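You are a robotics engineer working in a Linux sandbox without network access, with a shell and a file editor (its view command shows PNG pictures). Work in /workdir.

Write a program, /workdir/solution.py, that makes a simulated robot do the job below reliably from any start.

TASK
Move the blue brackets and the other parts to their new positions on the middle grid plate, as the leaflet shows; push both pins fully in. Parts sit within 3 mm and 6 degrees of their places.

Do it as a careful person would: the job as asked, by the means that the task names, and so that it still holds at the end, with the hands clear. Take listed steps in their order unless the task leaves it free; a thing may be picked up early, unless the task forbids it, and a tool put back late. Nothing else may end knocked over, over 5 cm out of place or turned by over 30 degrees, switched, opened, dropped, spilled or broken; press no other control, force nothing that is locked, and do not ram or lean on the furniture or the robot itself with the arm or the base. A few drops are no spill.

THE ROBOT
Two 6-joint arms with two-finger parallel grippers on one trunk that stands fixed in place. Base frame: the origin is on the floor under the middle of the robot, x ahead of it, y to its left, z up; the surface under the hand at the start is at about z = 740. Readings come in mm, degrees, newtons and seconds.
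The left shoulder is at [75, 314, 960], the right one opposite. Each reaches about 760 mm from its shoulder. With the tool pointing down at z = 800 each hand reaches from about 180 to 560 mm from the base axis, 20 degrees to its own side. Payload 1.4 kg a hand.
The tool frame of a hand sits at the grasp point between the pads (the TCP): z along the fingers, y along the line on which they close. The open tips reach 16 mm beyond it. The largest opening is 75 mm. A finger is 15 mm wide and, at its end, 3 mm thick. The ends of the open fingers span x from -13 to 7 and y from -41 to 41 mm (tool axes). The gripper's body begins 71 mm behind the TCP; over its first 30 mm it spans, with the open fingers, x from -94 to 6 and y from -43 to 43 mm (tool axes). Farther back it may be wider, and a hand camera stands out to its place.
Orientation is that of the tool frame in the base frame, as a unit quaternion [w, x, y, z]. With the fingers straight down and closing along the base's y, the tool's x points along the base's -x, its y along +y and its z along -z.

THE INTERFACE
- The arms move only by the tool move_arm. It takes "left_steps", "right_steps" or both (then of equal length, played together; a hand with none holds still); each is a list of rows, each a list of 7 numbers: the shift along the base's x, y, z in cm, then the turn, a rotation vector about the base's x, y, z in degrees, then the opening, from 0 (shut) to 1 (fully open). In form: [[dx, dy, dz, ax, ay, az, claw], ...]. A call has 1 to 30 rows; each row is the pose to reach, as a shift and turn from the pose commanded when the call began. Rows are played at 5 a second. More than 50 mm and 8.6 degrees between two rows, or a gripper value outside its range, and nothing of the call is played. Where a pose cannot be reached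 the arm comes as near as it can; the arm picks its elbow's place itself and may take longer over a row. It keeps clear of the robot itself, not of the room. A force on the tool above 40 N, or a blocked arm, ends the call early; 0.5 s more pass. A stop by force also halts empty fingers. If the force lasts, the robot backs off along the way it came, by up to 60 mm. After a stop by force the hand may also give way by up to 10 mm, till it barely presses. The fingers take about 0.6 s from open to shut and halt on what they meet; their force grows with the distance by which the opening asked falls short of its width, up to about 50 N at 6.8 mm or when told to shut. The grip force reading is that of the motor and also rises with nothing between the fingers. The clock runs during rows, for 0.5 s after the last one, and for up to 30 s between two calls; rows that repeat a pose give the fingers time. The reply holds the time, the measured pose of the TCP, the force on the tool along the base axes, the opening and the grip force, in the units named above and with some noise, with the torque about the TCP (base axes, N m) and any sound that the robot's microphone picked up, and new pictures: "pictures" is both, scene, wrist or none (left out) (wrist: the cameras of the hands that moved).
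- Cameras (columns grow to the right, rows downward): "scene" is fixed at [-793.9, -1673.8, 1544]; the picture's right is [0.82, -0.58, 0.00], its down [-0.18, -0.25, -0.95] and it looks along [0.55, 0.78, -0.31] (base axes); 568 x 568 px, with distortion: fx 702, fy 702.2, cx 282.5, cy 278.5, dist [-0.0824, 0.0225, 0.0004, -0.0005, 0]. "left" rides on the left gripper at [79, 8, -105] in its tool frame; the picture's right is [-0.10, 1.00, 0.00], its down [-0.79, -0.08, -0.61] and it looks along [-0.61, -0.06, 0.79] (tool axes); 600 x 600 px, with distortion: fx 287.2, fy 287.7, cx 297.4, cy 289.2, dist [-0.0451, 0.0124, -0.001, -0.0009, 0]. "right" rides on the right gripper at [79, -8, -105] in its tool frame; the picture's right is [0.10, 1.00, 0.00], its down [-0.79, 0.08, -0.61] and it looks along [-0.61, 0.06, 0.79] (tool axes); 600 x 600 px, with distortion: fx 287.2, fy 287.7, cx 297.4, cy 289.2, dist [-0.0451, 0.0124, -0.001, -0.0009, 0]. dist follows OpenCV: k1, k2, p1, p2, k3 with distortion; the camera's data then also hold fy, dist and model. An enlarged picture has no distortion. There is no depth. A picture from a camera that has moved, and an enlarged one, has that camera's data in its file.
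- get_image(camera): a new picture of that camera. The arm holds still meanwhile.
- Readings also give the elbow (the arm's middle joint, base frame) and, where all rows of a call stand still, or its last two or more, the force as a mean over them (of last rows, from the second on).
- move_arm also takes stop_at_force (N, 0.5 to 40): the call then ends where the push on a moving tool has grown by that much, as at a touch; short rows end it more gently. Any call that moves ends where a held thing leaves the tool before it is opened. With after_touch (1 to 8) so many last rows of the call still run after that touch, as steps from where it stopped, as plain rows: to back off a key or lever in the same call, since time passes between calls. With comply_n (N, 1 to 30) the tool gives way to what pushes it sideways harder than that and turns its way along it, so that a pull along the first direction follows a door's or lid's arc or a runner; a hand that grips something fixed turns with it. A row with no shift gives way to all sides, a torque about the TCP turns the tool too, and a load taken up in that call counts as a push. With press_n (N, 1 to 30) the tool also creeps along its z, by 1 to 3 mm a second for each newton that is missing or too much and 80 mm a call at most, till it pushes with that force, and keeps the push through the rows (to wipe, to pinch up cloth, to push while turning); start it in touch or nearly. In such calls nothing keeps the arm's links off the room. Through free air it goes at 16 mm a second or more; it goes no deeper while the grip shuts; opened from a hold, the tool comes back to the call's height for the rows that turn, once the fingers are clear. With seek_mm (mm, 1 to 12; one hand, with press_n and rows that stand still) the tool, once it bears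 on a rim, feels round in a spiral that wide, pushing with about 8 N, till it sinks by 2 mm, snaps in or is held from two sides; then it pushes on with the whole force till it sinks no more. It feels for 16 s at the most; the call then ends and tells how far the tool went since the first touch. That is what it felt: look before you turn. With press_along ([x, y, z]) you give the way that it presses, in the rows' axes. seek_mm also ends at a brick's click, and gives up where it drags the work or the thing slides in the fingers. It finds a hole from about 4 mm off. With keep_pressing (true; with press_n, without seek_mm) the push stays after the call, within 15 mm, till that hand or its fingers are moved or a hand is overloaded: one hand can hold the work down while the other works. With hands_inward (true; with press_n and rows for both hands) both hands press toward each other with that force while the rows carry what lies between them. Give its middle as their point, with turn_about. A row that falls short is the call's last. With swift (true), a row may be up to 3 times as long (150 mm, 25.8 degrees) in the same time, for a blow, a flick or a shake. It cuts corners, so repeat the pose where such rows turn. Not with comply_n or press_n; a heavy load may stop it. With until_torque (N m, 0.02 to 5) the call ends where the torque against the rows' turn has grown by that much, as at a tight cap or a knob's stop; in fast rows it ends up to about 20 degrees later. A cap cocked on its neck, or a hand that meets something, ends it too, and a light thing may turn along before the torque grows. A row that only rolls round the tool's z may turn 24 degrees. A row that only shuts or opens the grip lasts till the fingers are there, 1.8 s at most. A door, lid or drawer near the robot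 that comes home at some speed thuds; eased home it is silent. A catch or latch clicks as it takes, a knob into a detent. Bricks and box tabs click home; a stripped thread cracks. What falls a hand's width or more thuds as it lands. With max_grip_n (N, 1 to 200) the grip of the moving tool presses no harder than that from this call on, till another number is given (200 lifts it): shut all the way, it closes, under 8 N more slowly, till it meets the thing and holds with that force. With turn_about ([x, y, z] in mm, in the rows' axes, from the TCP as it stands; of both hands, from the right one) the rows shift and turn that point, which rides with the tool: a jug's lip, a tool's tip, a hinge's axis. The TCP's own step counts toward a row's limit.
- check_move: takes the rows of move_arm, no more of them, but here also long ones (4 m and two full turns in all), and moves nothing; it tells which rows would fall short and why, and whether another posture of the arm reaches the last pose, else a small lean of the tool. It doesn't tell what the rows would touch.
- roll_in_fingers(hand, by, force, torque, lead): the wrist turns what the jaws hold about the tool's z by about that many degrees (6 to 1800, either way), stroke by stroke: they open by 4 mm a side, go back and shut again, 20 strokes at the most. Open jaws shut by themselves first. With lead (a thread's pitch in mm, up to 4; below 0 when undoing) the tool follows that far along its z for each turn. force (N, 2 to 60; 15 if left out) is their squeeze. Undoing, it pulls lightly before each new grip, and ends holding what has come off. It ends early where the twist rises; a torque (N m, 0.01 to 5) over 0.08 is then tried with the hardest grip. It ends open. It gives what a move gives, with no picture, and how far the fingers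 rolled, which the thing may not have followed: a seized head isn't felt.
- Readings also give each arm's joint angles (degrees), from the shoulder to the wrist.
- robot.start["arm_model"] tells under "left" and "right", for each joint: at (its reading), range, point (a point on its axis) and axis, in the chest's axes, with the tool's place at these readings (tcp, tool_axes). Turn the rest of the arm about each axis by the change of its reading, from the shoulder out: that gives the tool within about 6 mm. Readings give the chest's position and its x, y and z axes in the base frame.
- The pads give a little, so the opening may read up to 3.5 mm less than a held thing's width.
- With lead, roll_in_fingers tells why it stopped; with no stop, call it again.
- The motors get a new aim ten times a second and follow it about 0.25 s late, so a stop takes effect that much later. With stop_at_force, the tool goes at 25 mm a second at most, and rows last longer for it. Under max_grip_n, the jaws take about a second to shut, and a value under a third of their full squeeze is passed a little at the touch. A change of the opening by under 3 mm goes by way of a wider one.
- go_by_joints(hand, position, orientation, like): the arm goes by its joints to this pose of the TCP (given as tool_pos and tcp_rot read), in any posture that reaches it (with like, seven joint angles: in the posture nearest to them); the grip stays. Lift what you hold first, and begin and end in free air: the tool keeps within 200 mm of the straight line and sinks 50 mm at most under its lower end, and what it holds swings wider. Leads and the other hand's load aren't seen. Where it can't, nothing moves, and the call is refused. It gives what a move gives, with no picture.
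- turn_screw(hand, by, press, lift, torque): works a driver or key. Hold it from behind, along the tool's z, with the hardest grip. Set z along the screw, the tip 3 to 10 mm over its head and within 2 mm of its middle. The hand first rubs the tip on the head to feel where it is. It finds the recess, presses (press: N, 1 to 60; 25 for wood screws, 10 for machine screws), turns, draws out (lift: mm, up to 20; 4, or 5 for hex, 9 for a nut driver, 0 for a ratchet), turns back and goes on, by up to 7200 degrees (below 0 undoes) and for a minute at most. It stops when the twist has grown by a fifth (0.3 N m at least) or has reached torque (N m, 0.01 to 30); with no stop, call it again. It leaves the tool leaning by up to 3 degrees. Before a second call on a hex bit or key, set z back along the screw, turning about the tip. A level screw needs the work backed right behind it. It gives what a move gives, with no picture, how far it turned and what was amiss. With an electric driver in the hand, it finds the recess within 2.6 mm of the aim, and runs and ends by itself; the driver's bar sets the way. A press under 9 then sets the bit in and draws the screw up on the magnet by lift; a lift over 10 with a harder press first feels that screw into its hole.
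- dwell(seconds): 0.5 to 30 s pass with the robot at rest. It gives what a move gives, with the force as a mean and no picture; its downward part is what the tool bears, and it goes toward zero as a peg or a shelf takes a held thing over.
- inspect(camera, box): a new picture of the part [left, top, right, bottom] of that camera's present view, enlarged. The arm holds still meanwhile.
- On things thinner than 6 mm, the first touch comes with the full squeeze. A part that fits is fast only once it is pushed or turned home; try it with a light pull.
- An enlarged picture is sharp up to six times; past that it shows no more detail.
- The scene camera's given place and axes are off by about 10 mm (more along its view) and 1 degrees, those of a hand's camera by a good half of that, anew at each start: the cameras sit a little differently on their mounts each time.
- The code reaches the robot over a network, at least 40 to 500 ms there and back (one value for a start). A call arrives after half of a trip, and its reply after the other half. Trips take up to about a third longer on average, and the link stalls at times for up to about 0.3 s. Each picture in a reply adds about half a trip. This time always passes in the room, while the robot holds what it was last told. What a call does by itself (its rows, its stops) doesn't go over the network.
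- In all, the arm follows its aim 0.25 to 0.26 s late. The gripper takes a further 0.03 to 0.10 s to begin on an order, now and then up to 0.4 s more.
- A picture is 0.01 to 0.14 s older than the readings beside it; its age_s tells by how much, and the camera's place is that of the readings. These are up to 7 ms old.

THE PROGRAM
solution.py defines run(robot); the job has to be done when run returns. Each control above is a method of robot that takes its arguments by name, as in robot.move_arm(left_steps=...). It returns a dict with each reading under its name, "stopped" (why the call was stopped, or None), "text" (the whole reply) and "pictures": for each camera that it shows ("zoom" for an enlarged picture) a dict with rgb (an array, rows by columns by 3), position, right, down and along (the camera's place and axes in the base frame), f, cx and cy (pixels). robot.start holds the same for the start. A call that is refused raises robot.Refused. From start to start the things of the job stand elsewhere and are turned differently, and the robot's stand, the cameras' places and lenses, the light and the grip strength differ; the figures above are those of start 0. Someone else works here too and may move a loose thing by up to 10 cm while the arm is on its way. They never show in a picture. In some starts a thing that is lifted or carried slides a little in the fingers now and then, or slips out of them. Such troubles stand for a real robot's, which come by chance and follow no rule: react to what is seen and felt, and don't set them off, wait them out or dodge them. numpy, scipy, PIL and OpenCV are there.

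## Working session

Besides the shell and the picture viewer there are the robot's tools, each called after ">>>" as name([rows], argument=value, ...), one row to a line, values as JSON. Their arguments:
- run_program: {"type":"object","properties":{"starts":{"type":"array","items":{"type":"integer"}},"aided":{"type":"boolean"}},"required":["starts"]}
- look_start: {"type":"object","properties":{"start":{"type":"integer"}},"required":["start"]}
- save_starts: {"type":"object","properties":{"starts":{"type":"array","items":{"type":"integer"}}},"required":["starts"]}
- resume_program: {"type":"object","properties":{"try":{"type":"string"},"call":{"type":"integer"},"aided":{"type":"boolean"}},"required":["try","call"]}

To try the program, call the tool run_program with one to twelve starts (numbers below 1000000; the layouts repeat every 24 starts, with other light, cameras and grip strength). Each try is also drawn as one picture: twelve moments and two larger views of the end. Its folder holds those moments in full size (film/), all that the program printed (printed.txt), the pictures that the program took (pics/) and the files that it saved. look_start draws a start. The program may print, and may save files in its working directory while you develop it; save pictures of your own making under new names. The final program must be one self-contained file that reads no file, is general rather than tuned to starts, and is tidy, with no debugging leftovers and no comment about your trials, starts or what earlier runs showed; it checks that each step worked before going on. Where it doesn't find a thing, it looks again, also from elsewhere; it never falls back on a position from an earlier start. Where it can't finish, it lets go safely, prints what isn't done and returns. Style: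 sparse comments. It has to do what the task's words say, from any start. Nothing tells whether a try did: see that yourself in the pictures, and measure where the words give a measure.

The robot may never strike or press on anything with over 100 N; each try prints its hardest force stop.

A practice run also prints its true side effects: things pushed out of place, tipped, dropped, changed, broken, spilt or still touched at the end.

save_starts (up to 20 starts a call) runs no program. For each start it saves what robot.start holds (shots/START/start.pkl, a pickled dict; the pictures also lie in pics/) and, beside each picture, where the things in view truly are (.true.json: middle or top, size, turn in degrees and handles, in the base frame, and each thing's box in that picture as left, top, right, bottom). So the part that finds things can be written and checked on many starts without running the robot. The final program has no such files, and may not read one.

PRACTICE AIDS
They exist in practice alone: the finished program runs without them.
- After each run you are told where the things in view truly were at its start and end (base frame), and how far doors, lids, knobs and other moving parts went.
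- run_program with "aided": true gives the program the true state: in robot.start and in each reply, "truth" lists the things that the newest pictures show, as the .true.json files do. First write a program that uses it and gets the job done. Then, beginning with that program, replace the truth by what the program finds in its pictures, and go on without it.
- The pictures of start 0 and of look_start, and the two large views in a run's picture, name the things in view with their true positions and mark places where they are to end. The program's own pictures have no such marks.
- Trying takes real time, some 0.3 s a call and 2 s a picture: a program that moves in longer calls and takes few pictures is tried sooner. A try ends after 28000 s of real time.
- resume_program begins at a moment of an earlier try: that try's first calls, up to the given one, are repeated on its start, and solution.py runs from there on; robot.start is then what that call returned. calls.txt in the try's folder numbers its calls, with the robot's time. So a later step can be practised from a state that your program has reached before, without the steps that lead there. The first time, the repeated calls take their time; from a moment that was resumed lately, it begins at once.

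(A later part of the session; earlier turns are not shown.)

```bash
cd /workdir; cat src/i_find.py src/j_bench.py
```

```text
# ---------------------------------------------------------------- finding things by colour and silhouette

PLAIN = ("plain", "grey", "black")
TABLE_TINT = np.array([1.17, 1.0, 0.756])
Rim = namedtuple("Rim", "normals offsets free")
Rim.__doc__ = "Planes through a lens that touch a patch of colour; free where nothing hides its edge."


def widen(mask, pixels):
    size = 2 * int(pixels) + 1
    return cv2.dilate(np.uint8(mask), cv2.getStructuringElement(cv2.MORPH_ELLIPSE, (size, size))) > 0


def silhouette(view, things):
    mask = np.zeros(view.rgb.shape[:2], np.uint8)
    for P in (apply(thing.T, solid.points) for thing in things for solid in thing.solids):
        if ((P - view.eye) @ view.T[:3, 2]).min() > 5:
            cv2.fillConvexPoly(mask, cv2.convexHull(np.int32(np.round(view.project(P)))), 1)
    return mask > 0


def table_colour(view, things):
    """The colour of the bare table, against which all others are told."""
    P = box(np.arange(300, 700, 12), np.arange(-520, 521, 12), [TABLE])
    uv = view.project(P)
    uv = uv[view.inside(uv) & ((P - view.eye) @ view.T[:3, 2] > 0)]
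    colours = view.sample(uv[None])[0][~silhouette(view, things)[tuple(uv.astype(int).T[::-1])]]
    warmth = (colours[:, 0] + 3) / (colours[:, 2] + 3)
    return np.median(colours[warmth > 0.85 * np.percentile(warmth, 80)], axis=0)


def coloured(view, colour):
    r, g, b = np.moveaxis(view.smooth / view.white * TABLE_TINT, -1, 0)
    blue = (b - g > 0.2) & (b > 1.5 * g)
    plain = (b > 0.76 * r) & ~blue
    return {"blue": blue, "red": r - 1.17 * g > 0.25, "yellow": 0.756 * g - b > 0.08,
            "plain": plain, "grey": plain & (g > 0.55), "black": plain & (g < 0.55)}[colour]


def patches(mask, least, join=1):
    """The connected patches of at least that many pixels, largest first."""
    count, labels = cv2.connectedComponents(np.uint8(widen(mask, join)))
    sizes = np.bincount(labels[mask], minlength=count)
    return [mask & (labels == k) for k in np.argsort(-sizes)[:12] if sizes[k] >= least]


def rim_of(view, patch, hidden):
    uv = cv2.convexHull(cv2.findNonZero(np.uint8(patch)))[:, 0]
    rays = view.rays(uv)
    axis = unit(rays.mean(0))
    u = unit(np.cross(axis, view.T[:3, 1]))
    out = arc(1) @ np.array([u, np.cross(axis, u)])
    reach = rays @ out.T / (rays @ axis)[:, None]
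    normals = unit(out - (reach.max(0) + 0.5 / view.f[0])[:, None] * axis)
    free = ~widen(hidden, 3)[uv[:, 1], uv[:, 0]] & view.inside(uv)
    return Rim(normals, normals @ view.eye, free[reach.argmax(0)])


def misfit(rims, corners, R, at=None, slack=2.0):
    """How badly the corners, turned by each R, fill the rims, at their best places or at given ones."""
    N, offsets, free = (np.concatenate(rows) for rows in zip(*rims, Rim([-0.15 * UP], [-0.15 * (TABLE + 14)], [True])))
    want = offsets - (np.float32(N @ R) @ np.float32(corners.T)).max(2)
    weight, places = np.tile(0.02 + free, (len(R), 1)), at
    for _ in range(4 if at is None else 1):
        if at is None:
            A = N.T * weight[:, None]
            places = np.linalg.solve(A @ N, A @ want[..., None])[..., 0]
        miss = (want - places @ N.T) / slack
        counts = free | (miss > 0)
        weight = (counts + 0.002) / (1 + miss ** 2)
    return np.log1p((miss * counts) ** 2).mean(1), places


def as_poses(R, places):
    T = np.tile(np.eye(4), (len(R), 1, 1))
    T[:, :3, :3], T[:, :3, 3] = R, places
    return T


def guesses(rims, kind, count):
    """Distinct poses of a part that best fill the rims, each with its misfit."""
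    rng = np.random.default_rng(0)
    R = Rotation.from_quat(rng.standard_normal((2500, 4))).as_matrix()
    same = np.array(kind.turns)[:, :3, :3]
    for jitter in (9, 5, 2.5, 1.2, 0):
        cost, places = misfit(rims, kind.body, R)
        best = []
        for k in np.argsort(cost)[:600]:
            if len(best) < (count if jitter == 0 else 2 * count + 8) and (
                    not best or np.einsum("nij,sij->ns", R[best], R[k] @ same).max() < 2.8):
                best.append(k)
        if jitter:
            turns = Rotation.from_rotvec(jitter * rng.standard_normal((30, 3)) * (np.arange(30) > 0)[:, None], degrees=True)
            R = (turns.as_matrix()[:, None] @ R[best]).reshape(-1, 3, 3)
    return list(zip(cost[best], as_poses(R[best], places[best])))


def moved_pivot(cov, shift):
    """A pose's covariance about a pivot that lies that much farther on."""
    A = np.eye(6)
    A[:3, 3:] = np.radians(np.cross(np.eye(3), shift)).T
    return A @ cov @ A.T


def refine(view, thing, cov, others, step=3):
    """Fits a thing whose pose has that covariance; returns its new pose and covariance, and the fit."""
    pivot = apply(thing.T, thing.solids[0].centre)
    both = cov + moved_pivot(view.cov, pivot - view.eye)
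    fit = Fit(view, [thing], [view.hand, *others], pivot, both, step)
    gain = cov @ np.linalg.inv(both)
    move = nudge(pose(pivot), gain @ fit.nudge) @ pose(-pivot)
    return move @ thing.T, cov - gain @ (both - fit.cov) @ gain.T, fit


def refine_in(views, thing, cov, others, step=3):
    """Fits a thing in several views; returns its pose, and the points that lie on edges and in sight."""
    for widened in (cov, cov / 4):
        fits, left = [], widened
        for view in views:
            T, narrowed, fit = refine(view, thing, left, others, step)
            fits.append(fit)
            if fit.support > 0.3:
                thing, left = thing.at(T), 1.5 * narrowed
    return thing.T, sum(fit.support * fit.count for fit in fits), max(sum(fit.count for fit in fits), 1)


# ---------------------------------------------------------------- the bench: what is where

SIGHTLINES = (12, 250), (28, 250), (44, 250), (44, 340), (57, 300), (57, 400)


def holes_of(plate):
    return [piece for piece in plate.model if isinstance(piece, Ring)]


def seats_on(plate, kind):
    """The poses in which a part of this kind has its pegs in the plate's holes."""
    holes = [ring.centre for ring in holes_of(plate)]
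    if kind is PILLAR:
        return [plate.T @ pose(hole) for hole in holes]
    return [plate.T @ pose((a + b) / 2, (0, 0, 90 * (a[0] == b[0]))) for a, b in itertools.combinations(holes, 2)
            if kind in (RISER, BRACKET) and norm(a - b) == PITCH]


class Bench:
    """The scene as far as it is known, and the looking that keeps it so."""

    def __init__(self, robot):
        self.robot = robot
        self.arms = [Arm(robot, hand) for hand in ("left", "right")]
        self.plates, self.parts, self.rests, self.goals = [], [], {}, []

    def things(self, *without):
        return [t for t in (*self.plates, *self.parts, *self.rests.values()) if t not in without]

    def lose(self, part):
        self.parts = [other for other in self.parts if other is not part]

    def check_hold(self, arm):
        if arm.held and arm.width < max(arm.held_width - 7, 1.5):
            part, arm.held = arm.held, None
            self.lose(part)
            raise Trouble(f"the {part.name} slipped out of the fingers")

    def travel(self, arm, goal, opening=None, picture=True):
        for other in self.arms:
            if other is not arm and not other.held and norm(gap(other.aim, other.home)[:3]) > 30:
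                other.play(plan_travel(other, other.home, self.things()))
        arm.opening = arm.opening if opening is None else opening
        for _ in range(3):
            poses = plan_travel(arm, goal, self.things(arm.held))
            reply = arm.play(poses + poses[-1:], picture=picture)
            if arm.held:
                arm.held.put(arm.T @ arm.grip)
                self.check_hold(arm)
            if reply["stopped"]:
                arm.shift(15 * UP)
            elif norm(gap(poses[-1], arm.read)[:3]) > 25:
                arm.unbend()
            else:
                arm.lag = 0.35 * gap(arm.aim, arm.read)
                return reply
        raise Trouble("the arm is blocked on its way")

    def calibrate(self, arm, view):
        """Finds the camera's place on its hand from the open fingers."""
        view.T = arm.mount
        fit = Fit(view, [Thing("fingers", finger_edges(arm.width), np.eye(4))], [], view.eye, arm.mount_cov, 3)
        log('cal', arm.hand, round(fit.support, 2), fit.nudge)  #dev
        if fit.support > 0.7:
            arm.mount, arm.mount_cov = inv(fit.move) @ arm.mount, 1.5 * fit.cov

    def look(self, arm, reply=None):
        """A picture, placed by the plates and the seated parts in it."""
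        view = View(reply["pictures"][arm.hand]) if reply and arm.hand in reply["pictures"] else arm.snap()

        def follow():
            view.T, view.hand = arm.T @ arm.mount, Thing("hand", hand_model(round(arm.width)), arm.T, 2.0)
            if arm.held:
                arm.held.put(arm.T @ arm.grip)

        follow()
        marks = self.plates + [part for part in self.parts if part.seated]
        for wider in (1, 12):
            fit = Fit(view, marks, [view.hand, *self.things(*marks)], arm.T[:3, 3], arm.doubt * wider, 7)
            if fit.count < 40 or fit.support > 0.65:
                break
        log('   look', arm.hand, fit.count, round(fit.support, 2), wider, gap(inv(fit.move) @ arm.T, arm.T))  #dev
        if fit.count >= 40 and fit.support > 0.55:
            arm.cov[21:, 21:] *= wider
            arm.learn(inv(fit.move) @ arm.T, np.linalg.inv(fit.info + np.linalg.inv(arm.doubt)))
            follow()
        view.cov = moved_pivot(arm.doubt, view.eye - arm.T[:3, 3]) + spread([0.2] * 3 + [0.03] * 3)
        view.white = arm.white = table_colour(view, [view.hand]) if arm.white is None else arm.white
        return view

    def close_up(self, arm, tool, part, centre):
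        """An enlarged picture of the part's surroundings from that tool pose."""
        view = self.look(arm, self.travel(arm, tool, WIDEST))
        size = min(view.rgb.shape[:2])
        half = min(max(view.f[0] * (part.kind.radius + 30) / norm(centre - view.eye), 70), size / 2)
        u, v = np.clip(view.project(centre), half, size - half)
        frame = [int(k) for k in (u - half, v - half, u + half, v + half)]
        zoom = View(self.robot.inspect(camera=arm.hand, box=frame)["pictures"]["zoom"])
        zoom.T, zoom.cov, zoom.hand, zoom.white = view.T @ inv(view.read) @ zoom.read, view.cov, view.hand, view.white
        return zoom

    def viewpoints(self, part, centre, count):
        """Arms and tool poses that show a spot from well differing sides."""
        options = []
        around = centre + box(*[(-5, 5)] * 2, [4])
        for arm, yaw, (slant, distance) in itertools.product(self.arms, range(-100, 101, 20), SIGHTLINES):
            ray = tool_turn(yaw, slant)[:3, 2]
            eye, tool = centre - distance * ray, tool_turn(yaw, slant - 18)
            tool[:3, 3] = eye - apply(tool, arm.mount[:3, 3])
            slack = arm.chain.slack(arm.chain.solve(tool))
            if slack > 2:
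                hidden = np.any([thing.hides(eye, around, 0) for thing in self.things(part)], 0).mean()
                cost = (hidden + np.exp(-slack / 5) + abs(yaw) / 400 + abs(slant - 30) / 150 + distance / 250
                        + norm(tool[:3, 3] - arm.aim[:3, 3]) / 1500)
                options.append((cost, arm, tool, ray))
        chosen = []
        while options and len(chosen) < count:
            chosen.append(min(options, key=lambda option: option[0] + sum(
                2 * np.exp(-norm(option[3] - ray) / 0.4) + 0.3 * (option[1] is not arm) for _, arm, _, ray in chosen)))
        return [(arm, tool) for _, arm, tool, _ in chosen]

    def overviews(self):
        """Arms and tool poses from which the whole table is seen, in rounds from differing places."""
        for x, z, lean, turn in ((430, 1000, 15, 0), (470, 980, 22, 25), (340, 1000, 3, 0), (460, 1000, 5, -25)):
            yield [(arm, pose((x, side * y, z)) @ tool_turn(-side * turn, lean))
                   for arm, side, row in ((self.arms[1], -1, (60, 310)), (self.arms[0], 1, (130, 380))) for y in row]

    def find_plate(self, views, size, colour):
        """Adds a plate with so many holes, if one of the views shows it."""
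        model, level = plate_model(*size), TABLE + 20
        corners = model[0].points[model[0].points[:, 2] > (-1 if colour == "grey" else -21)]
        turns = Rotation.from_rotvec(np.arange(-90, 90, 2)[:, None] * UP, degrees=True).as_matrix()
        found = []
        for view in views:
            hidden = widen(silhouette(view, [view.hand, *self.plates]), 4)
            for patch in patches(cv2.erode(np.uint8(coloured(view, colour) & ~hidden), None) > 0, 2500, 0):
                rim = rim_of(view, widen(patch, 1), hidden)
                cost, places = misfit([rim], corners, turns, slack=4)
                T = as_poses(turns, places)[cost.argmin()]
                if abs(T[2, 3] - level) < 60:
                    T[:3, 3] = view.on_level(view.project(T[:3, 3]), level)[0]
                    found.append((cost.min() + 2 * (1 - rim.free.mean()), T, view))
        for cost, T, view in sorted(found, key=lambda option: option[0])[:3]:
            plate = Thing("plate", model, T)
            T, _, fit = refine(view, plate, spread([9, 9, 0, 0, 0, 3]), self.plates, 5)
            log('plate', colour, round(cost, 2), plate.T[:3, 3], T[:3, 3], fit.count, round(fit.support, 2))  #dev
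            if fit.support > 0.6 and fit.count > 120:
                plate.T = refine_in(views, plate.at(T), spread([3, 3, 0, 0, 0, 1]), self.plates, 5)[0]
                self.plates.append(plate)
                return

    def showing(self, view, part):
        """The patches that may be the part, and where it would be hidden."""
        scale = view.f[0] / norm(view.on_level([(view.rgb.shape[1] / 2, view.rgb.shape[0] / 3)], TABLE)[0] - view.eye)
        known = widen(silhouette(view, [other for other in self.parts if other is not part]), 1 + 1.5 * scale)
        hidden = widen(silhouette(view, [view.hand]), 2 + 3 * scale) | known
        own = coloured(view, part.colour)
        mask = coloured(view, "plain") if part.colour in PLAIN else own
        for plate in self.plates if part.colour in PLAIN else ():
            solid = plate.solids[0]
            top = silhouette(view, [Thing("top", [Solid(solid.points[solid.points[:, 2] > -1] * (0.975, 0.975, 1))], plate.T)])
            holes = silhouette(view, [Thing("hole", [HOLE], plate.T @ pose(ring.centre)) for ring in holes_of(plate)])
            hidden |= widen(silhouette(view, [plate]), 1 + 2 * scale) & ~top | holes
            if (top & ~hidden).any():
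                tone = np.log(view.smooth[..., 1] + 6)
                mask &= ~top | (np.abs(tone - np.median(tone[top & ~hidden])) > 0.22)
        mask = cv2.morphologyEx(np.uint8(mask & ~hidden), cv2.MORPH_OPEN, np.ones((2 + int(scale),) * 2)) > 0
        return [patch for patch in patches(mask, 60 * scale ** 2, 1 + 2 * scale) if own[patch].mean() > 0.25], hidden

    def seats(self, kind):
        return [T for plate in self.plates for T in seats_on(plate, kind)] + [goal.T for goal in self.goals if goal.kind is kind]

    def settle_in(self, part, T):
        """Notes where a part is, with what it must be resting on."""
        seat = min(self.seats(part.kind), key=lambda seat: norm(seat[:3, 3] - T[:3, 3]))
        near = part.kind.apart(T, seat) < (1.5 if part.kind in (LINK, PIN) else 2.5)
        part.put(seat if near else T, near)
        self.lose(part)
        self.parts.append(part)
        self.rests.pop(part.name, None)
        if part.kind is PIN and 0.2 < T[2, 0] < 0.4 and T[2, 3] < TABLE + 28:
            yaw = np.degrees(np.arctan2(T[1, 0], T[0, 0]))
            self.rests[part.name] = Thing("cradle", cradle_model(), pose((*T[:2, 3], TABLE), (0, 0, yaw)), 1.0)

    def find_seated(self, part, views):
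        """Looks for the part in the holes of the plates."""
        seats = np.array(self.seats(part.kind))
        options = []
        for view in views:
            found, hidden = self.showing(view, part)
            for rim in (rim_of(view, patch, hidden) for patch in found):
                cost = misfit([rim], part.kind.body, seats[:, :3, :3], seats[:, :3, 3], 3)[0]
                options.append((cost.min() + 2 * (1 - rim.free.mean()), seats[cost.argmin()], view))
        for cost, seat, view in sorted(options, key=lambda option: option[0])[:3]:
            fit = refine(view, part.at(seat), spread([0.7] * 6), self.things(part), 2)[2]
            log('seated', part.name, round(cost, 2), seat[:3, 3], fit.count, round(fit.support, 2))  #dev
            if cost < 0.8 and fit.support > 0.6:
                self.settle_in(part, seat)
                return True
        return False

    def sightings(self, part, views):
        """Rough poses at which the views may show the part, likeliest first."""
        options = []
        for view in views:
            found, hidden = self.showing(view, part)
            for patch in found:
                rim, uv = rim_of(view, patch, hidden), cv2.findNonZero(np.uint8(patch))[:, 0]
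                spots = view.on_level(uv[::len(uv) // 50 + 1], TABLE + 20)
                size = norm(spots - spots.mean(0)).max() / part.kind.radius
                if 0.15 < size < 2 and (WORKSPACE[0] < spots.mean(0)[:2]).all() and (spots.mean(0)[:2] < WORKSPACE[1]).all():
                    cost, T = guesses([rim], part.kind, 1)[0]
                    height = apply(T, part.kind.corners)[:, 2].min() - TABLE
                    drop, ray = height - np.clip(height, 0, 24), unit(apply(T, part.kind.centre) - view.eye)
                    options.append((cost + (1 - rim.free.mean()) + (drop / 50) ** 2, nudge(T, -drop * ray / ray[2])))
        log('sightings', part.name, [(round(float(c), 2), T[:3, 3]) for c, T in sorted(options, key=lambda option: option[0])[:4]])  #dev
        return [T for cost, T in sorted(options, key=lambda option: option[0]) if cost < 1.5][:3]

    def study(self, part, rough):
        """Looks at a sighting from three sides; says whether it is the part, and notes its pose."""
        centre = apply(rough, part.kind.centre)
        views = [self.close_up(arm, tool, part, centre) for arm, tool in self.viewpoints(part, centre, 3)]
        keep('study', self, part, rough, views)  #dev
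        T = self.pose_from(views, part, rough)
        if T is not None:
            self.settle_in(part, T)
            shot(self, views[0])  #dev
        return T is not None

    def pose_from(self, views, part, rough):
        others, shown = self.things(part, self.rests.get(part.name)), [self.showing(view, part) for view in views]
        for margin, count in ((10, 1), (3, 8)):
            rims = []
            for view, (found, hidden) in zip(views, shown):
                expected = widen(silhouette(view, [part.at(rough)]), margin * view.f[0] / norm(rough[:3, 3] - view.eye))
                inside = [(patch & expected).sum() for patch in found]
                if any(inside):
                    own = [patch for patch, n in zip(found, inside) if n == max(inside) or n > 0.8 * patch.sum() and count > 1]
                    rims.append(rim_of(view, np.any(own, 0), hidden))
            if not rims:
                return None
            options = guesses(rims, part.kind, count)
            rough = options[0][1]
        results = []
        for cost, T in options:
            T, hits, count = refine_in(views, part.at(T), spread([2.5] * 3 + [4] * 3), others, 5)
            sunk = max(-clearance(apply(T, part.kind.body), self.plates) - 2, 0)
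            results.append((hits - count * (0.45 + 0.03 * sunk), hits / count, T))
            log('   guess', round(cost, 2), T[:3, 3], T[:3, 2], round(results[-1][0]), round(hits / count, 2), count)  #dev
        _, support, T = max(results, key=lambda result: result[0])
        return T if support > 0.7 else None

    def find(self, part, views=()):
        """Looks for a part in the given views, round its last place, then all over the table."""
        self.lose(part)
        rounds = list(self.overviews())
        if part.T is not None:
            spot = np.r_[apply(part.T, part.kind.centre)[:2], TABLE + 70]
            rounds.insert(0, self.viewpoints(part, spot, 2))
        for stops in [(), *rounds]:
            views = [self.look(arm, self.travel(arm, tool, WIDEST)) for arm, tool in stops] or views
            keep('views', self, part, None, views)  #dev
            if part.kind in (RISER, BRACKET, PILLAR) and part.T is None and self.find_seated(part, views):
                return
            if any(self.study(part, rough) for rough in self.sightings(part, views)):
                return
        raise Stuck(f"the {part.name} is nowhere to be seen")

    def survey(self):
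        """Finds the three plates; returns the views that were taken."""
        for arm in self.arms:
            self.calibrate(arm, View(self.robot.start["pictures"][arm.hand]))
        views = []
        for stops in self.overviews():
            for arm, tool in stops:
                reply = self.travel(arm, tool, WIDEST)
                self.calibrate(arm, View(reply["pictures"][arm.hand]))
                if not self.plates:
                    self.find_plate([self.look(arm, reply)], (4, 6), "grey")
                if self.plates:
                    views.append(self.look(arm, reply))
            for _ in range(3 - len(self.plates)):
                self.find_plate(views, (4, 3), "black")
            if len(self.plates) == 3:
                return views
        raise Stuck("the three grid plates aren't to be seen")
```

```bash
cd /workdir; cat src/k_hands.py src/m_job.py; cat lg.sh; cat dl.py
```

```text
# ---------------------------------------------------------------- handling

class Hands(Bench):
    """Picking, handing over and placing."""

    def refit(self, view, part, cov, pivot):
        return Fit(view, [part], [view.hand, *self.things(part, self.rests.get(part.name))], pivot, cov, 3)

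    def see_held(self, arm, reply):
        """Measures how the part lies in the fingers."""
        self.check_hold(arm)
        view, part, pad = self.look(arm, reply), arm.held, apply(arm.T, PAD)
        axes = np.kron(np.eye(2), arm.T[:3, :3])
        fit = self.refit(view, part, axes @ arm.grip_cov @ axes.T + spread([0.4, 0.3, 0.4, 0.4, 0.6, 0.3], arm.T), pad)
        if fit.support < 0.85:
            wide = self.refit(view, part, spread([6, 1, 6, 5, 10, 2], arm.T), pad)
            fit = wide if wide.support > fit.support + 0.08 else fit
        log('   held', part.name, fit.count, round(fit.support, 2), (fit.nudge.reshape(2, 3) @ arm.T[:3, :3]).ravel(), 'w', arm.width, 'F', arm.force)  #dev
        if fit.support > 0.4:
            part.put(fit.move @ part.T)
            arm.grip, arm.grip_cov = inv(arm.T) @ part.T, axes.T @ fit.cov @ axes
        shot(self, view)  #dev

    def shut_on(self, arm, part, grasp):
        """Shuts the fingers; the pads centre the part and lay it flat between them."""
        arm.play([arm.aim] * 5, opening=0)
        log('   shut', gap(arm.T, part.T @ grasp.taking), arm.force, arm.width, 'for', grasp.width)  #dev
        if not max(grasp.width - 7, 1.5) < arm.width < grasp.width + 9:
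            arm.play([arm.aim] * 3, opening=grasp.opening)
            raise Trouble(f"the fingers didn't get hold of the {part.name}")
        off = gap(inv(arm.T) @ part.T @ grasp.taking @ pose(PAD), pose(PAD)) * (1, 0, 1, 0, 1, 0)
        arm.held, arm.held_width = part, min(grasp.width, arm.width + 3)
        arm.grip = nudge(pose(PAD), off) @ pose(-PAD) @ inv(grasp.holding)
        arm.grip_cov = spread([1.3, 0.6, 1.3, 1.2, 2, 0.8])

    def reach(self, arm, tool):
        for _ in range(3):
            if norm(gap(tool, arm.T)[:3]) < 1.2:
                return
            arm.correct(tool, step=5)

    def pick(self, arm, part, grasp):
        way = approach(part.T @ grasp.taking)
        view = self.look(arm, self.travel(arm, nudge(part.T @ grasp.taking, 26 * way), grasp.opening))
        doubt = spread([0.5] * 6 if part.seated else [2.5, 2.5, 1, 1, 1, 2])
        T, _, fit = refine(view, part, doubt, self.things(part, self.rests.get(part.name)))
        log('   there', fit.count, round(fit.support, 2), gap(T, part.T))  #dev
        shot(self, view)  #dev
        if fit.count > 20 and fit.support < 0.45:
            raise Trouble(f"the {part.name} is no longer where it was")
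        if not part.seated:
            part.put(T)
        tool = part.T @ grasp.taking
        arm.correct(nudge(tool, 10 * way))
        self.reach(arm, tool)
        log('   at grasp', gap(arm.T, tool), arm.force)  #dev
        self.shut_on(arm, part, grasp)
        part.put(part.T)
        self.see_held(arm, arm.shift(22 * UP, step=4, picture=True))

    def hand_over(self, giver, meeting):
        part, taker, grasp = giver.held, meeting.taker, meeting.grasp._replace(taking=meeting.grasp.holding)
        self.see_held(giver, self.travel(giver, meeting.tool))
        hand = self.rests["giver"] = Thing("hand", hand_model(round(giver.width), True), giver.T, 2.0)
        try:
            reply = self.travel(taker, part.T @ grasp.taking @ pose(-80 * UP), grasp.opening)
            for back, doubt in ((50, 6), (25, 3), (10, 2), (0, 1.5)):
                giver.take(reply)
                self.check_hold(giver)
                view = self.look(taker, reply)
                fit = self.refit(view, part, spread([doubt] * 3 + [doubt / 2] * 3), apply(part.T, part.kind.centre))
                log('   offered', fit.count, round(fit.support, 2), fit.nudge, taker.force, giver.force)  #dev
                if fit.support > 0.5:
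                    part.T, hand.T = fit.move @ part.T, fit.move @ hand.T
                shot(self, view)  #dev
                reply = taker.correct(part.T @ grasp.taking @ pose(-back * UP), step=4, picture=back > 0)
            self.reach(taker, part.T @ grasp.taking)
            self.shut_on(taker, part, grasp)
            giver.play([giver.aim] * 3, opening=min(giver.width + 14, WIDEST))
            giver.held = None
            giver.shift(-60 * giver.T[:3, 2], step=6)
        finally:
            del self.rests["giver"]
            if giver.held:
                taker.shift(-80 * taker.T[:3, 2], step=6)
        giver.play(plan_travel(giver, giver.home, [*self.things(), Thing("hand", hand_model(WIDEST, True), taker.T)]))
        self.see_held(taker, None)

    def let_go(self, arm, opening):
        arm.play([arm.aim] * 3, opening=opening)
        arm.held = None
        arm.shift(30 * approach(arm.T), step=6)

    def place(self, arm, goal, opening):
        """Lines the held part up before its seat and feeds it in, looking after each step."""
        part, kind = arm.held, arm.held.kind
        out, clear = goal[:3, :3] @ unit(kind.lead), norm(kind.lead)

        def tool_at(distance):
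            return nudge(goal, out * distance) @ inv(arm.grip)

        def watch(reply):
            self.see_held(arm, reply)
            miss = apply(part.T, kind.mates) - apply(goal, kind.mates)
            log('   off', gap(part.T, goal), reply["stopped"], 'lag', gap(arm.aim, arm.read)[:3])  #dev
            return norm(np.cross(miss, out)).max(), (miss @ out).max()

        def go(distance, pressing=(0, 0, 0)):
            return watch(arm.correct(tool_at(distance), pressing, step=3, picture=True))

        watch(self.travel(arm, tool_at(clear + 14)))
        for _ in range(4):
            for _ in range(4):
                aside, height = go(clear + 3)
                if aside < 2 and height < clear + 7:
                    break
            for k, depth in enumerate(kind.feed):
                aside, height = go(depth, out * (k > 0))
                if height < kind.down and aside < kind.play or height - depth > 11:
                    break
            if height < kind.down + 2.5 and aside < kind.play + 0.6:
                break
            log('   again', aside, height)  #dev
            arm.shift(out * (clear + 4 - depth), step=4)
        else:
            raise Trouble(f"the {part.name} won't go into its seat")
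        if height - depth > 5:
            arm.shift(out * (height - depth - 3))
        self.let_go(arm, opening)
        part.put(nudge(goal, out * max(height, 0)) if kind is PIN else goal)

    def push_home(self, pin, goal):
        """Presses on the pin's head with the shut fingertips till it stops."""
        axis = goal[:3, 0]
        out = max((goal[:3, 3] - pin.T[:3, 3]) @ axis, 4)
        turn = tool_turn(np.degrees(np.arctan2(axis[1], axis[0])), 38)
        home = pose(apply(goal, (-16, 0, 0)) - 5 * UP - apply(turn, (-8.2, 0, 16))) @ turn
        arm = max(self.arms, key=lambda arm: min(arm.chain.slack(arm.chain.solve(home)), 12) - norm(gap(arm.aim, home)[:3]) / 100)
        self.look(arm, self.travel(arm, nudge(home, 16 * UP - (out + 22) * axis), 0))
        for beyond in (-out - 16, -out - 5, 7, 15):
            self.look(arm, arm.correct(nudge(home, beyond * axis), axis * (beyond > 7), step=3, picture=True))
            log('   pushed', gap(arm.T, home), 'lag', gap(arm.aim, arm.read)[:3], arm.force)  #dev
        arm.shift(-32 * axis, step=5)
        pin.put(goal)

    def lay_down(self, arm):
        """Lays the held part on the freest spot of the table before the plates."""
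        part, others = arm.held, self.things(arm.held)
        points = np.vstack([hand_points(WIDEST), apply(arm.grip, part.kind.corners)])
        options = []
        for x, y, yaw in itertools.product((290, 340), range(-200, 201, 50), (-40, 0, 40)):
            tool = pose((x, y, 0)) @ tool_turn(yaw, 10)
            tool[2, 3] = TABLE + 1.5 - apply(tool, points)[:, 2].min()
            room = min(thing.depth(apply(tool, points), 40).min() for thing in others)
            options.append((min(room, 2 * arm.chain.slack(arm.chain.solve(tool))) + 5 * np.random.random(), tool))
        tool = max(options, key=lambda option: option[0])[1]
        self.look(arm, self.travel(arm, nudge(tool, 25 * UP)))
        arm.correct(tool, step=3)
        part.put(arm.T @ arm.grip)
        self.let_go(arm, min(arm.width + 18, WIDEST))
        self.lose(part)

    def confirm(self, part, seat):
        """Checks in a close picture that the part sits in that seat."""
        centre = apply(seat, part.kind.centre)
        view = self.close_up(*self.viewpoints(part, centre, 1)[0], part, centre)
        doubt = spread({LINK: [2, 0.7, 0.5, 0.5, 0.3, 0.5], PIN: [2, 0.4, 0.4, 0, 0.5, 0.5]}.get(part.kind, [0.7] * 6), seat)
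        T, _, fit = refine(view, part.at(seat), doubt, self.things(part, self.rests.get(part.name)), 4)
        log('   confirm', part.name, fit.count, round(fit.support, 2), gap(T, seat))  #dev
        keep('confirm', self, part, seat, [view])  #dev
        if fit.support < 0.6 or part.kind.apart(T, seat) > 1.5:
            shot(self, view)  #dev
            raise Trouble(f"the {part.name} doesn't seem to sit in its place")
        self.settle_in(part, seat)
        shot(self, view)  #dev


# ---------------------------------------------------------------- the job

Goal = namedtuple("Goal", "name kind colour T")
# The leaflet's steps in order: x, y, height and turn on the middle plate, seen from its front.
LEAFLET = [
    ("yellow riser", RISER, "yellow", (25, -50, 0), 90),
    ("red riser", RISER, "red", (25, 100, 0), 90),
    ("first bracket", BRACKET, "blue", (25, -50, 20), 90),
    ("second bracket", BRACKET, "blue", (25, 100, 20), 90),
    ("link", LINK, "grey", (25, 25, 29), 90),
    ("first pin", PIN, "plain", (11, -50, 42), 0),
    ("second pin", PIN, "plain", (11, 100, 42), 0),
    ("third bracket", BRACKET, "blue", (-50, -125, 0), 0),
    ("first pillar", PILLAR, "yellow", (-75, 75, 0), 0),
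    ("second pillar", PILLAR, "yellow", (-75, -25, 0), 0),
    ("strip", STRIP, "black", (-75, 25, 18.2), 90),
]


class Job(Hands):
    def __init__(self, robot):
        super().__init__(robot)
        self.kit = [Part(name, kind, colour) for name, kind, colour, _, _ in LEAFLET]

    def filled(self, goal):
        return any(part.seated and part.kind is goal.kind and part.colour == goal.colour
                   and part.kind.apart(part.T, goal.T) < 1 for part in self.parts)

    def planner(self, part, goal):
        middle, others = self.plates[0], self.things(part, self.rests.get("giver"))
        stations = seats_on(middle, part.kind)
        if part.kind is LINK:
            stations = [middle.T @ pose((-50, y, 0), (0, 0, 90)) for y in (-40, 0)]
        stations = [T for T in stations if part.kind.apart(T, part.T) > 5 and all(
            other.depth(apply(T, part.kind.points)).min() > 5 for other in self.parts if other is not part)]
        stations.sort(key=lambda T: norm(T[:3, 3] - MEETING))
        return Planner(self.arms, part.kind, goal.T, stations[:10], others)

    def choose(self, goal):
        """Of the parts that suit a goal and aren't in place yet, the one that is easiest to bring."""
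        spare = [part for part in self.kit if part.kind is goal.kind and part.colour == goal.colour
                 and not (part.seated and any(part.kind.apart(part.T, other.T) < 1 for other in self.goals))]
        if len(spare) == 1:
            return spare[0]
        return min(spare, key=lambda part: self.planner(part, goal).take(part.T, part.kind.grasps, 6, 0)[0]
                   + norm(part.T[:3, 3] - goal.T[:3, 3]) / 500)

    def carry(self, part, goal):
        """Takes the part to its goal, or to a place from which it can be taken there."""
        planner = self.planner(part, goal)
        step = planner.first_step(part.T) or planner.any_grasp(part.T)
        if step is None:
            raise Stuck(f"the {part.name} lies where the fingers can't take it")
        arm, grasp, part.T = step
        log(part.name, '->', goal.name, arm.hand, describe(grasp, part.T, planner.onward(arm, grasp, 28, 2)[1]), 'call', len(self.robot.calls))  #dev
        self.pick(arm, part, grasp)
        target = planner.onward(arm, grasp._replace(holding=inv(arm.grip)), 28, 2, EASE)[1]
        if isinstance(target, Meeting):
            log('   now', describe(grasp, part.T, target))  #dev
            self.hand_over(arm, target)
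            arm, grasp = target.taker, target.grasp
            target = planner.onward(arm, grasp._replace(holding=inv(arm.grip)), 28, 1, EASE)[1]
        if target is None:
            log('   laying down')  #dev
            return self.lay_down(arm)
        self.place(arm, target, grasp.opening)
        if part.kind is PIN:
            self.push_home(part, goal.T)
        if part.kind is not LINK or LINK.apart(target, goal.T) < 1:
            self.confirm(part, target)

    def fill(self, goal, part):
        tip = apply(inv(goal.T), apply(part.T, [(0, 0, 0), (31, 0, 0)]))
        if part.kind is PIN and norm(tip[:, 1:]).max() < 4 and tip[1, 0] > 3:
            self.push_home(part, goal.T)
            self.confirm(part, goal.T)
        else:
            self.carry(part, goal)

    def free_hands(self):
        for arm in self.arms:
            if arm.held:
                try:
                    self.lay_down(arm)
                except Trouble as trouble:
                    print(f"{trouble}.")
                    if arm.held:
                        self.let_go(arm, WIDEST)
            if arm.T[2, 3] < MEETING[2] - 10:
                arm.shift(min(MEETING[2] - arm.T[2, 3], 60) * approach(arm.T), step=6)

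    def work(self):
        views = self.survey()
        self.goals = [Goal(name, kind, colour, self.plates[0].T @ pose(place, (0, 0, turn)))
                      for name, kind, colour, place, turn in LEAFLET]
        for part in sorted(self.kit, key=lambda part: (part.colour in PLAIN, -part.kind.radius)):
            self.find(part, views)
        for goal in self.goals:
            if skip(self, goal): continue  #dev
            part = None
            for _ in range(ATTEMPTS):
                try:
                    if part and part not in self.parts:
                        self.find(part)
                    if self.filled(goal):
                        break
                    part = part or self.choose(goal)
                    self.fill(goal, part)
                except Trouble as trouble:
                    print(f"{trouble}; looking for it again.")
                    log('TROUBLE', trouble, len(self.robot.calls))  #dev
                    self.free_hands()
                    self.lose(part)
            if not self.filled(goal):
                raise Stuck(f"the {goal.name} could not be put in its place")

    def withdraw(self):
        self.free_hands()
        for arm in self.arms:
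            arm.play(plan_travel(arm, arm.home, self.things()), opening=WIDEST)


def run(robot):
    job = Job(robot)
    try:
        job.work()
        print("All parts are in place and both pins are home.")
    except (Stuck, Trouble, robot.Refused) as reason:
        undone = [goal.name for goal in job.goals if not job.filled(goal)] if job.goals else ["everything"]
        print(f"Stopped: {reason}. Not done: {', '.join(undone)}.")
    job.withdraw()
#!/bin/bash
# lg.sh run [pattern to drop]
grep -v "${2:-   look\|   held\|   off\|guess\|^cal\|^seated\|views\]\|^plate\|at grasp\|pushed}" runs/$1/log.txt | sed 's/  */ /g' | cut -c1-${3:-210}
exec(open('lab.py').read())
import sys,os
VERB=True
def log(*a):
    if VERB: print(*a)
def keep(*a): pass
def shot(*a): pass
class R: pass
def job_for(s=0):
    r=R();r.start=pickle.load(open(f'shots/{s}/start.pkl','rb'));return Job(r)
def set_goals(J): J.goals=[Goal(n,k,c,J.plates[0].T@pose(p,(0,0,t))) for n,k,c,p,t in LEAFLET]
def load_view(d):
    v=View(dict(rgb=d['rgb'],f=d['f'][0],fy=d['f'][1],cx=d['c'][0],cy=d['c'][1],dist=d['dist'],right=(1,0,0),down=(0,1,0),along=(0,0,1),position=(0,0,0)))
    v.T,v.cov,v.white=d['T'],d['cov'],d['white'];v.hand=Thing('hand',hand_model(75),d['tool'],2.);return v
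def load(f):
    d=pickle.load(open(f,'rb'));J=job_for()
    J.plates=[Thing('plate',plate_model(4,6 if k==0 else 3),T) for k,T in enumerate(d['plates'])];set_goals(J)
    K={p.name:p for p in J.kit}
    for n,(T,se) in d['parts'].items(): K[n].put(T,se);J.parts.append(K[n])
    J.rests={k:Thing('cradle',cradle_model(),T,1.) for k,T in d['rests'].items() if k!='giver'}
    part=K[d['part']];part.T=d['last']
    return J,part,d['T'],[load_view(v) for v in d['views']],d
```

```bash
cd /workdir; cat src/c_view.py src/d_fit.py
```

```text
# ---------------------------------------------------------------- pictures

class View:
    """One picture with its lens, and the pose from which it is believed to be taken."""

    def __init__(self, picture):
        self.rgb = np.asarray(picture["rgb"], np.float32)
        self.smooth = cv2.GaussianBlur(self.rgb, (0, 0), 0.6)
        self.f = np.array([picture["f"], picture.get("fy", picture["f"])], float)
        self.c = np.array([picture["cx"], picture["cy"]], float)
        self.dist = np.array(picture.get("dist", np.zeros(5)), float)
        axes = np.array([picture["right"], picture["down"], picture["along"]], float).T
        self.read = pose(picture["position"])
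        self.read[:3, :3] = Rotation.from_matrix(axes).as_matrix()
        self.T = self.read

    @cached_property
    def edge_distance(self):
        """For each of eight edge directions, how far every pixel is from such an edge."""
        lifted = cv2.GaussianBlur(np.sqrt(self.rgb + 6) * 160, (0, 0), 1.0)
        gx, gy = cv2.Sobel(lifted, -1, 1, 0), cv2.Sobel(lifted, -1, 0, 1)
        best = np.hypot(gx, gy).argmax(2)[..., None]
        gx, gy = (np.take_along_axis(g, best, 2)[..., 0] for g in (gx, gy))
        edges = cv2.Canny(gx.astype(np.int16), gy.astype(np.int16), 130, 230, L2gradient=True) > 0
        angle = np.arctan2(gy, gx) * 8 / np.pi
        return np.stack([cv2.distanceTransform(np.uint8(~edges | (np.abs((angle - k + 4) % 8 - 4) > 1.1)),
                                               cv2.DIST_L2, 3) for k in range(8)])

    @property
    def eye(self):
        return self.T[:3, 3]

    def project(self, P):
        X = (P - self.eye) @ self.T[:3, :3]
        z = np.maximum(X[..., 2], 1e-3)
        x, y = np.clip(X[..., 0] / z, -2, 2), np.clip(X[..., 1] / z, -2, 2)
        k1, k2, p1, p2, k3 = self.dist
        r = x * x + y * y
        g = 1 + r * (k1 + r * (k2 + r * k3))
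        return np.stack([x * g + 2 * p1 * x * y + p2 * (r + 2 * x * x),
                         y * g + p1 * (r + 2 * y * y) + 2 * p2 * x * y], -1) * self.f + self.c

    def inside(self, uv, margin=3):
        size = np.array(self.rgb.shape[1::-1])
        return ((uv > margin) & (uv < size - 1 - margin)).all(-1)

    def rays(self, uv):
        K = np.array([[self.f[0], 0, self.c[0]], [0, self.f[1], self.c[1]], [0, 0, 1]])
        xy = cv2.undistortPoints(np.array(uv, float).reshape(-1, 1, 2), K, self.dist).reshape(-1, 2)
        return unit(np.c_[xy, np.ones(len(xy))] @ self.T[:3, :3].T)

    def on_level(self, uv, z):
        rays = self.rays(uv)
        return self.eye + rays * ((z - self.eye[2]) / np.minimum(rays[:, 2], -0.02))[:, None]

    def sample(self, uv, image=None):
        uv = uv.astype(np.float32)
        return cv2.remap(self.smooth if image is None else image, uv[..., 0], uv[..., 1],
                         cv2.INTER_LINEAR, borderMode=cv2.BORDER_REPLICATE)


# ---------------------------------------------------------------- fitting outlines to edges

class Thing:
    """A model (solids and rings) at a pose; grow widens what it is taken to hide."""

    def __init__(self, name, model, T, grow=0.0):
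        self.name, self.model, self.T, self.grow = name, model, T, grow
        self.solids = [piece for piece in model if isinstance(piece, Solid)]

    def at(self, T):
        return Thing(self.name, self.model, T, self.grow)

    def hides(self, eye, P, grow):
        back = inv(self.T)
        eye, P = apply(back, eye), apply(back, P)
        sight = unit(P - eye)
        hidden = np.zeros(len(P), bool)
        for solid in self.solids:
            near = norm(np.cross(solid.centre - eye, sight)) < solid.radius + 2 * grow
            if near.any():
                hidden[near] |= solid.blocks(eye, P[near], grow)
        return hidden

    def depth(self, P, within=15.0):
        P = apply(inv(self.T), P)
        depth = np.full(len(P), within)
        for solid in self.solids:
            near = norm(P - solid.centre) < solid.radius + within
            if near.any():
                depth[near] = np.minimum(depth[near], solid.depth(P[near]))
        return depth


class Outline:
    """The visible edge points of some things, and how a nudge about pivot moves them."""

    def __init__(self, view, things, others, pivot, step):
        rows, owners = [np.zeros((0, 10))], [np.zeros(0, int)]
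        for k, thing in enumerate(things):
            eye = apply(inv(thing.T), view.eye)
            for piece in thing.model:
                if piece.drawn:
                    P, N, lit = piece.outline(eye, max(step * norm(piece.centre - eye) / view.f[0], 0.5))
                    rows.append(np.c_[apply(thing.T, P), N @ thing.T[:3, :3].T, apply(thing.T, lit),
                                      np.full(len(P), piece.tone)])
                    owners.append(np.full(len(P), k))
        rows, owners = np.vstack(rows), np.concatenate(owners)
        keep = view.inside(view.project(rows[:, :3]), 5) & ((rows[:, :3] - view.eye) @ view.T[:3, 2] > 25)
        for thing, grow in [(t, 0.0) for t in things] + [(t, t.grow) for t in others]:
            keep[keep] = ~thing.hides(view.eye, rows[keep, 6:9], grow)
        self.P, N, self.tone, self.owner = rows[keep, :3], rows[keep, 3:6], rows[keep, 9], owners[keep]
        self.uv = view.project(self.P)
        by_shift = np.stack([view.project(self.P + 0.1 * e) - self.uv for e in np.eye(3)], -1) / 0.1
        self.motion = np.concatenate([by_shift, np.radians(np.cross((self.P - pivot)[:, None], by_shift))], -1)
        along = unit(np.einsum("nij,nj->ni", by_shift, np.cross(N, self.P - view.eye)))
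        across = along[:, ::-1] * (1, -1)
        scale = np.einsum("ni,nij,nj->n", across, by_shift, N)
        self.normal, self.scale = across * np.sign(scale)[:, None], np.abs(scale)
        self.J = np.einsum("ni,nij->nj", self.normal, self.motion)

    def search(self, view, cov, centre):
        """Beam search for the nudge that lays the points on edges of their direction."""
        pick = np.linspace(0, len(self.uv) - 1, min(len(self.uv), 220)).astype(int)
        L = np.linalg.cholesky(cov + 1e-9 * np.eye(6))
        A = (self.motion[pick] @ L).reshape(-1, 6)
        _, reach, axes = np.linalg.svd(A, full_matrices=False)
        reach, L, A = reach / np.sqrt(len(pick)), L @ axes.T, (A @ axes.T).astype(np.float32)
        uv = (self.uv[pick] + self.motion[pick] @ centre).astype(np.float32)
        bins = np.round(np.arctan2(self.normal[pick, 1], self.normal[pick, 0]) * 8 / np.pi).astype(int) % 8
        distance = view.edge_distance
        rng = np.random.default_rng(0)
        tolerance = np.clip(reach[0] / 5, 1.5, 7)
        z = 1.3 * rng.standard_normal((5000 if reach[0] > 10 else 1500, 6))
        while True:
            at = uv + (z.astype(np.float32) @ A.T).reshape(len(z), -1, 2) + 0.5
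            d = distance[bins, at[..., 1].astype(int).clip(0, distance.shape[1] - 1),
                         at[..., 0].astype(int).clip(0, distance.shape[2] - 1)]
            score = (1 / (1 + (d / tolerance) ** 2)).mean(1) - 0.004 * (z ** 2).sum(1)
            if tolerance < 1.2:
                return centre + L @ z[score.argmax()]
            best = z[np.argsort(-score)[:40]]
            jitter = np.minimum(0.6 * tolerance / np.maximum(reach, 1e-6), 0.6)
            z = np.vstack([best, (best + jitter * rng.standard_normal((45, *best.shape))).reshape(-1, 6)])
            tolerance *= 0.72

    def measure(self, view, span):
        """Offset of the best edge along each normal in pixels, and its weight."""
        s = np.arange(-span - 1, span + 1.01, 0.5)
        line = self.uv[:, None] + s[:, None] * self.normal[:, None]
        side = 0.8 * self.normal[:, None, ::-1] * (1, -1)
        profile = (view.sample(line - side) + view.sample(line) + view.sample(line + side)) / 3
        change = profile[:, 2:] - profile[:, :-2]
        strength = norm(change) * (self.tone[:, None] * change.sum(2) <= 0)
        a, b, c = strength[:, :-2], strength[:, 1:-1], strength[:, 2:]
        merit = b * ((b >= a) & (b > c)) * np.exp(-0.5 * (s[2:-2] / (0.7 * span)) ** 2)
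        n, k = np.arange(len(merit)), merit.argmax(1)
        a, b, c = a[n, k], b[n, k], c[n, k]
        offset = s[2:-2][k] + 0.25 * (a - c) / np.minimum(a - 2 * b + c, -1e-6) * (merit[n, k] > 0)
        contrast = b / np.sqrt(profile.mean((1, 2)) + 6) * (merit[n, k] > 0)
        return offset, np.clip((contrast - 0.3) / 0.9, 0, 1)


class Fit:
    """Moves things as one body, within cov about pivot, till their outlines lie on edges."""

    def __init__(self, view, things, others, pivot, cov, step=5.0):
        self.move, self.support, self.info = np.eye(4), 0.0, np.zeros((6, 6))
        self.shares = np.zeros(len(things))
        self.cov, self.nudge, d = cov, np.zeros(6), np.zeros(6)
        prior, frame = np.linalg.inv(cov + 1e-9 * np.eye(6)), pose(pivot)
        left = cov
        for span in (None, None, 3.0, 2.0, 2.0):
            moved = [t.at(self.move @ t.T) for t in things]
            outline = Outline(view, moved, others, pivot + d[:3], step)
            self.count = len(outline.uv)
            if self.count < 12:
                self.move, self.support = np.eye(4), 0.0
                return
            if span is None:
                if np.einsum("ni,ij,nj->n", outline.J, left, outline.J).mean() < 1.5:
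                    continue
                change, left = outline.search(view, left, np.zeros(6)), cov / 25
            else:
                offset, weight = outline.measure(view, span)
                sigma = np.hypot(0.3, 0.2 * outline.scale)
                change = np.zeros(6)
                for _ in range(5):
                    miss = (offset - outline.J @ change) / sigma
                    w = weight / sigma ** 2 / (1 + (miss / span) ** 2) ** 2 * min(1, (25 / self.count) ** 0.7)
                    self.info = outline.J.T * w @ outline.J
                    change = np.linalg.solve(self.info + prior, outline.J.T @ (w * offset) - prior @ d)
                hits = (weight > 0) & (np.abs(miss) < 2.8)
                self.support = hits.mean()
                self.shares = (np.bincount(outline.owner, hits, len(things))
                               / np.maximum(np.bincount(outline.owner, None, len(things)), 8))
            d = gap(nudge(nudge(frame, d), change), frame)
            self.move = nudge(frame, d) @ inv(frame)
        self.nudge, self.cov = d, np.linalg.inv(self.info + prior)
```

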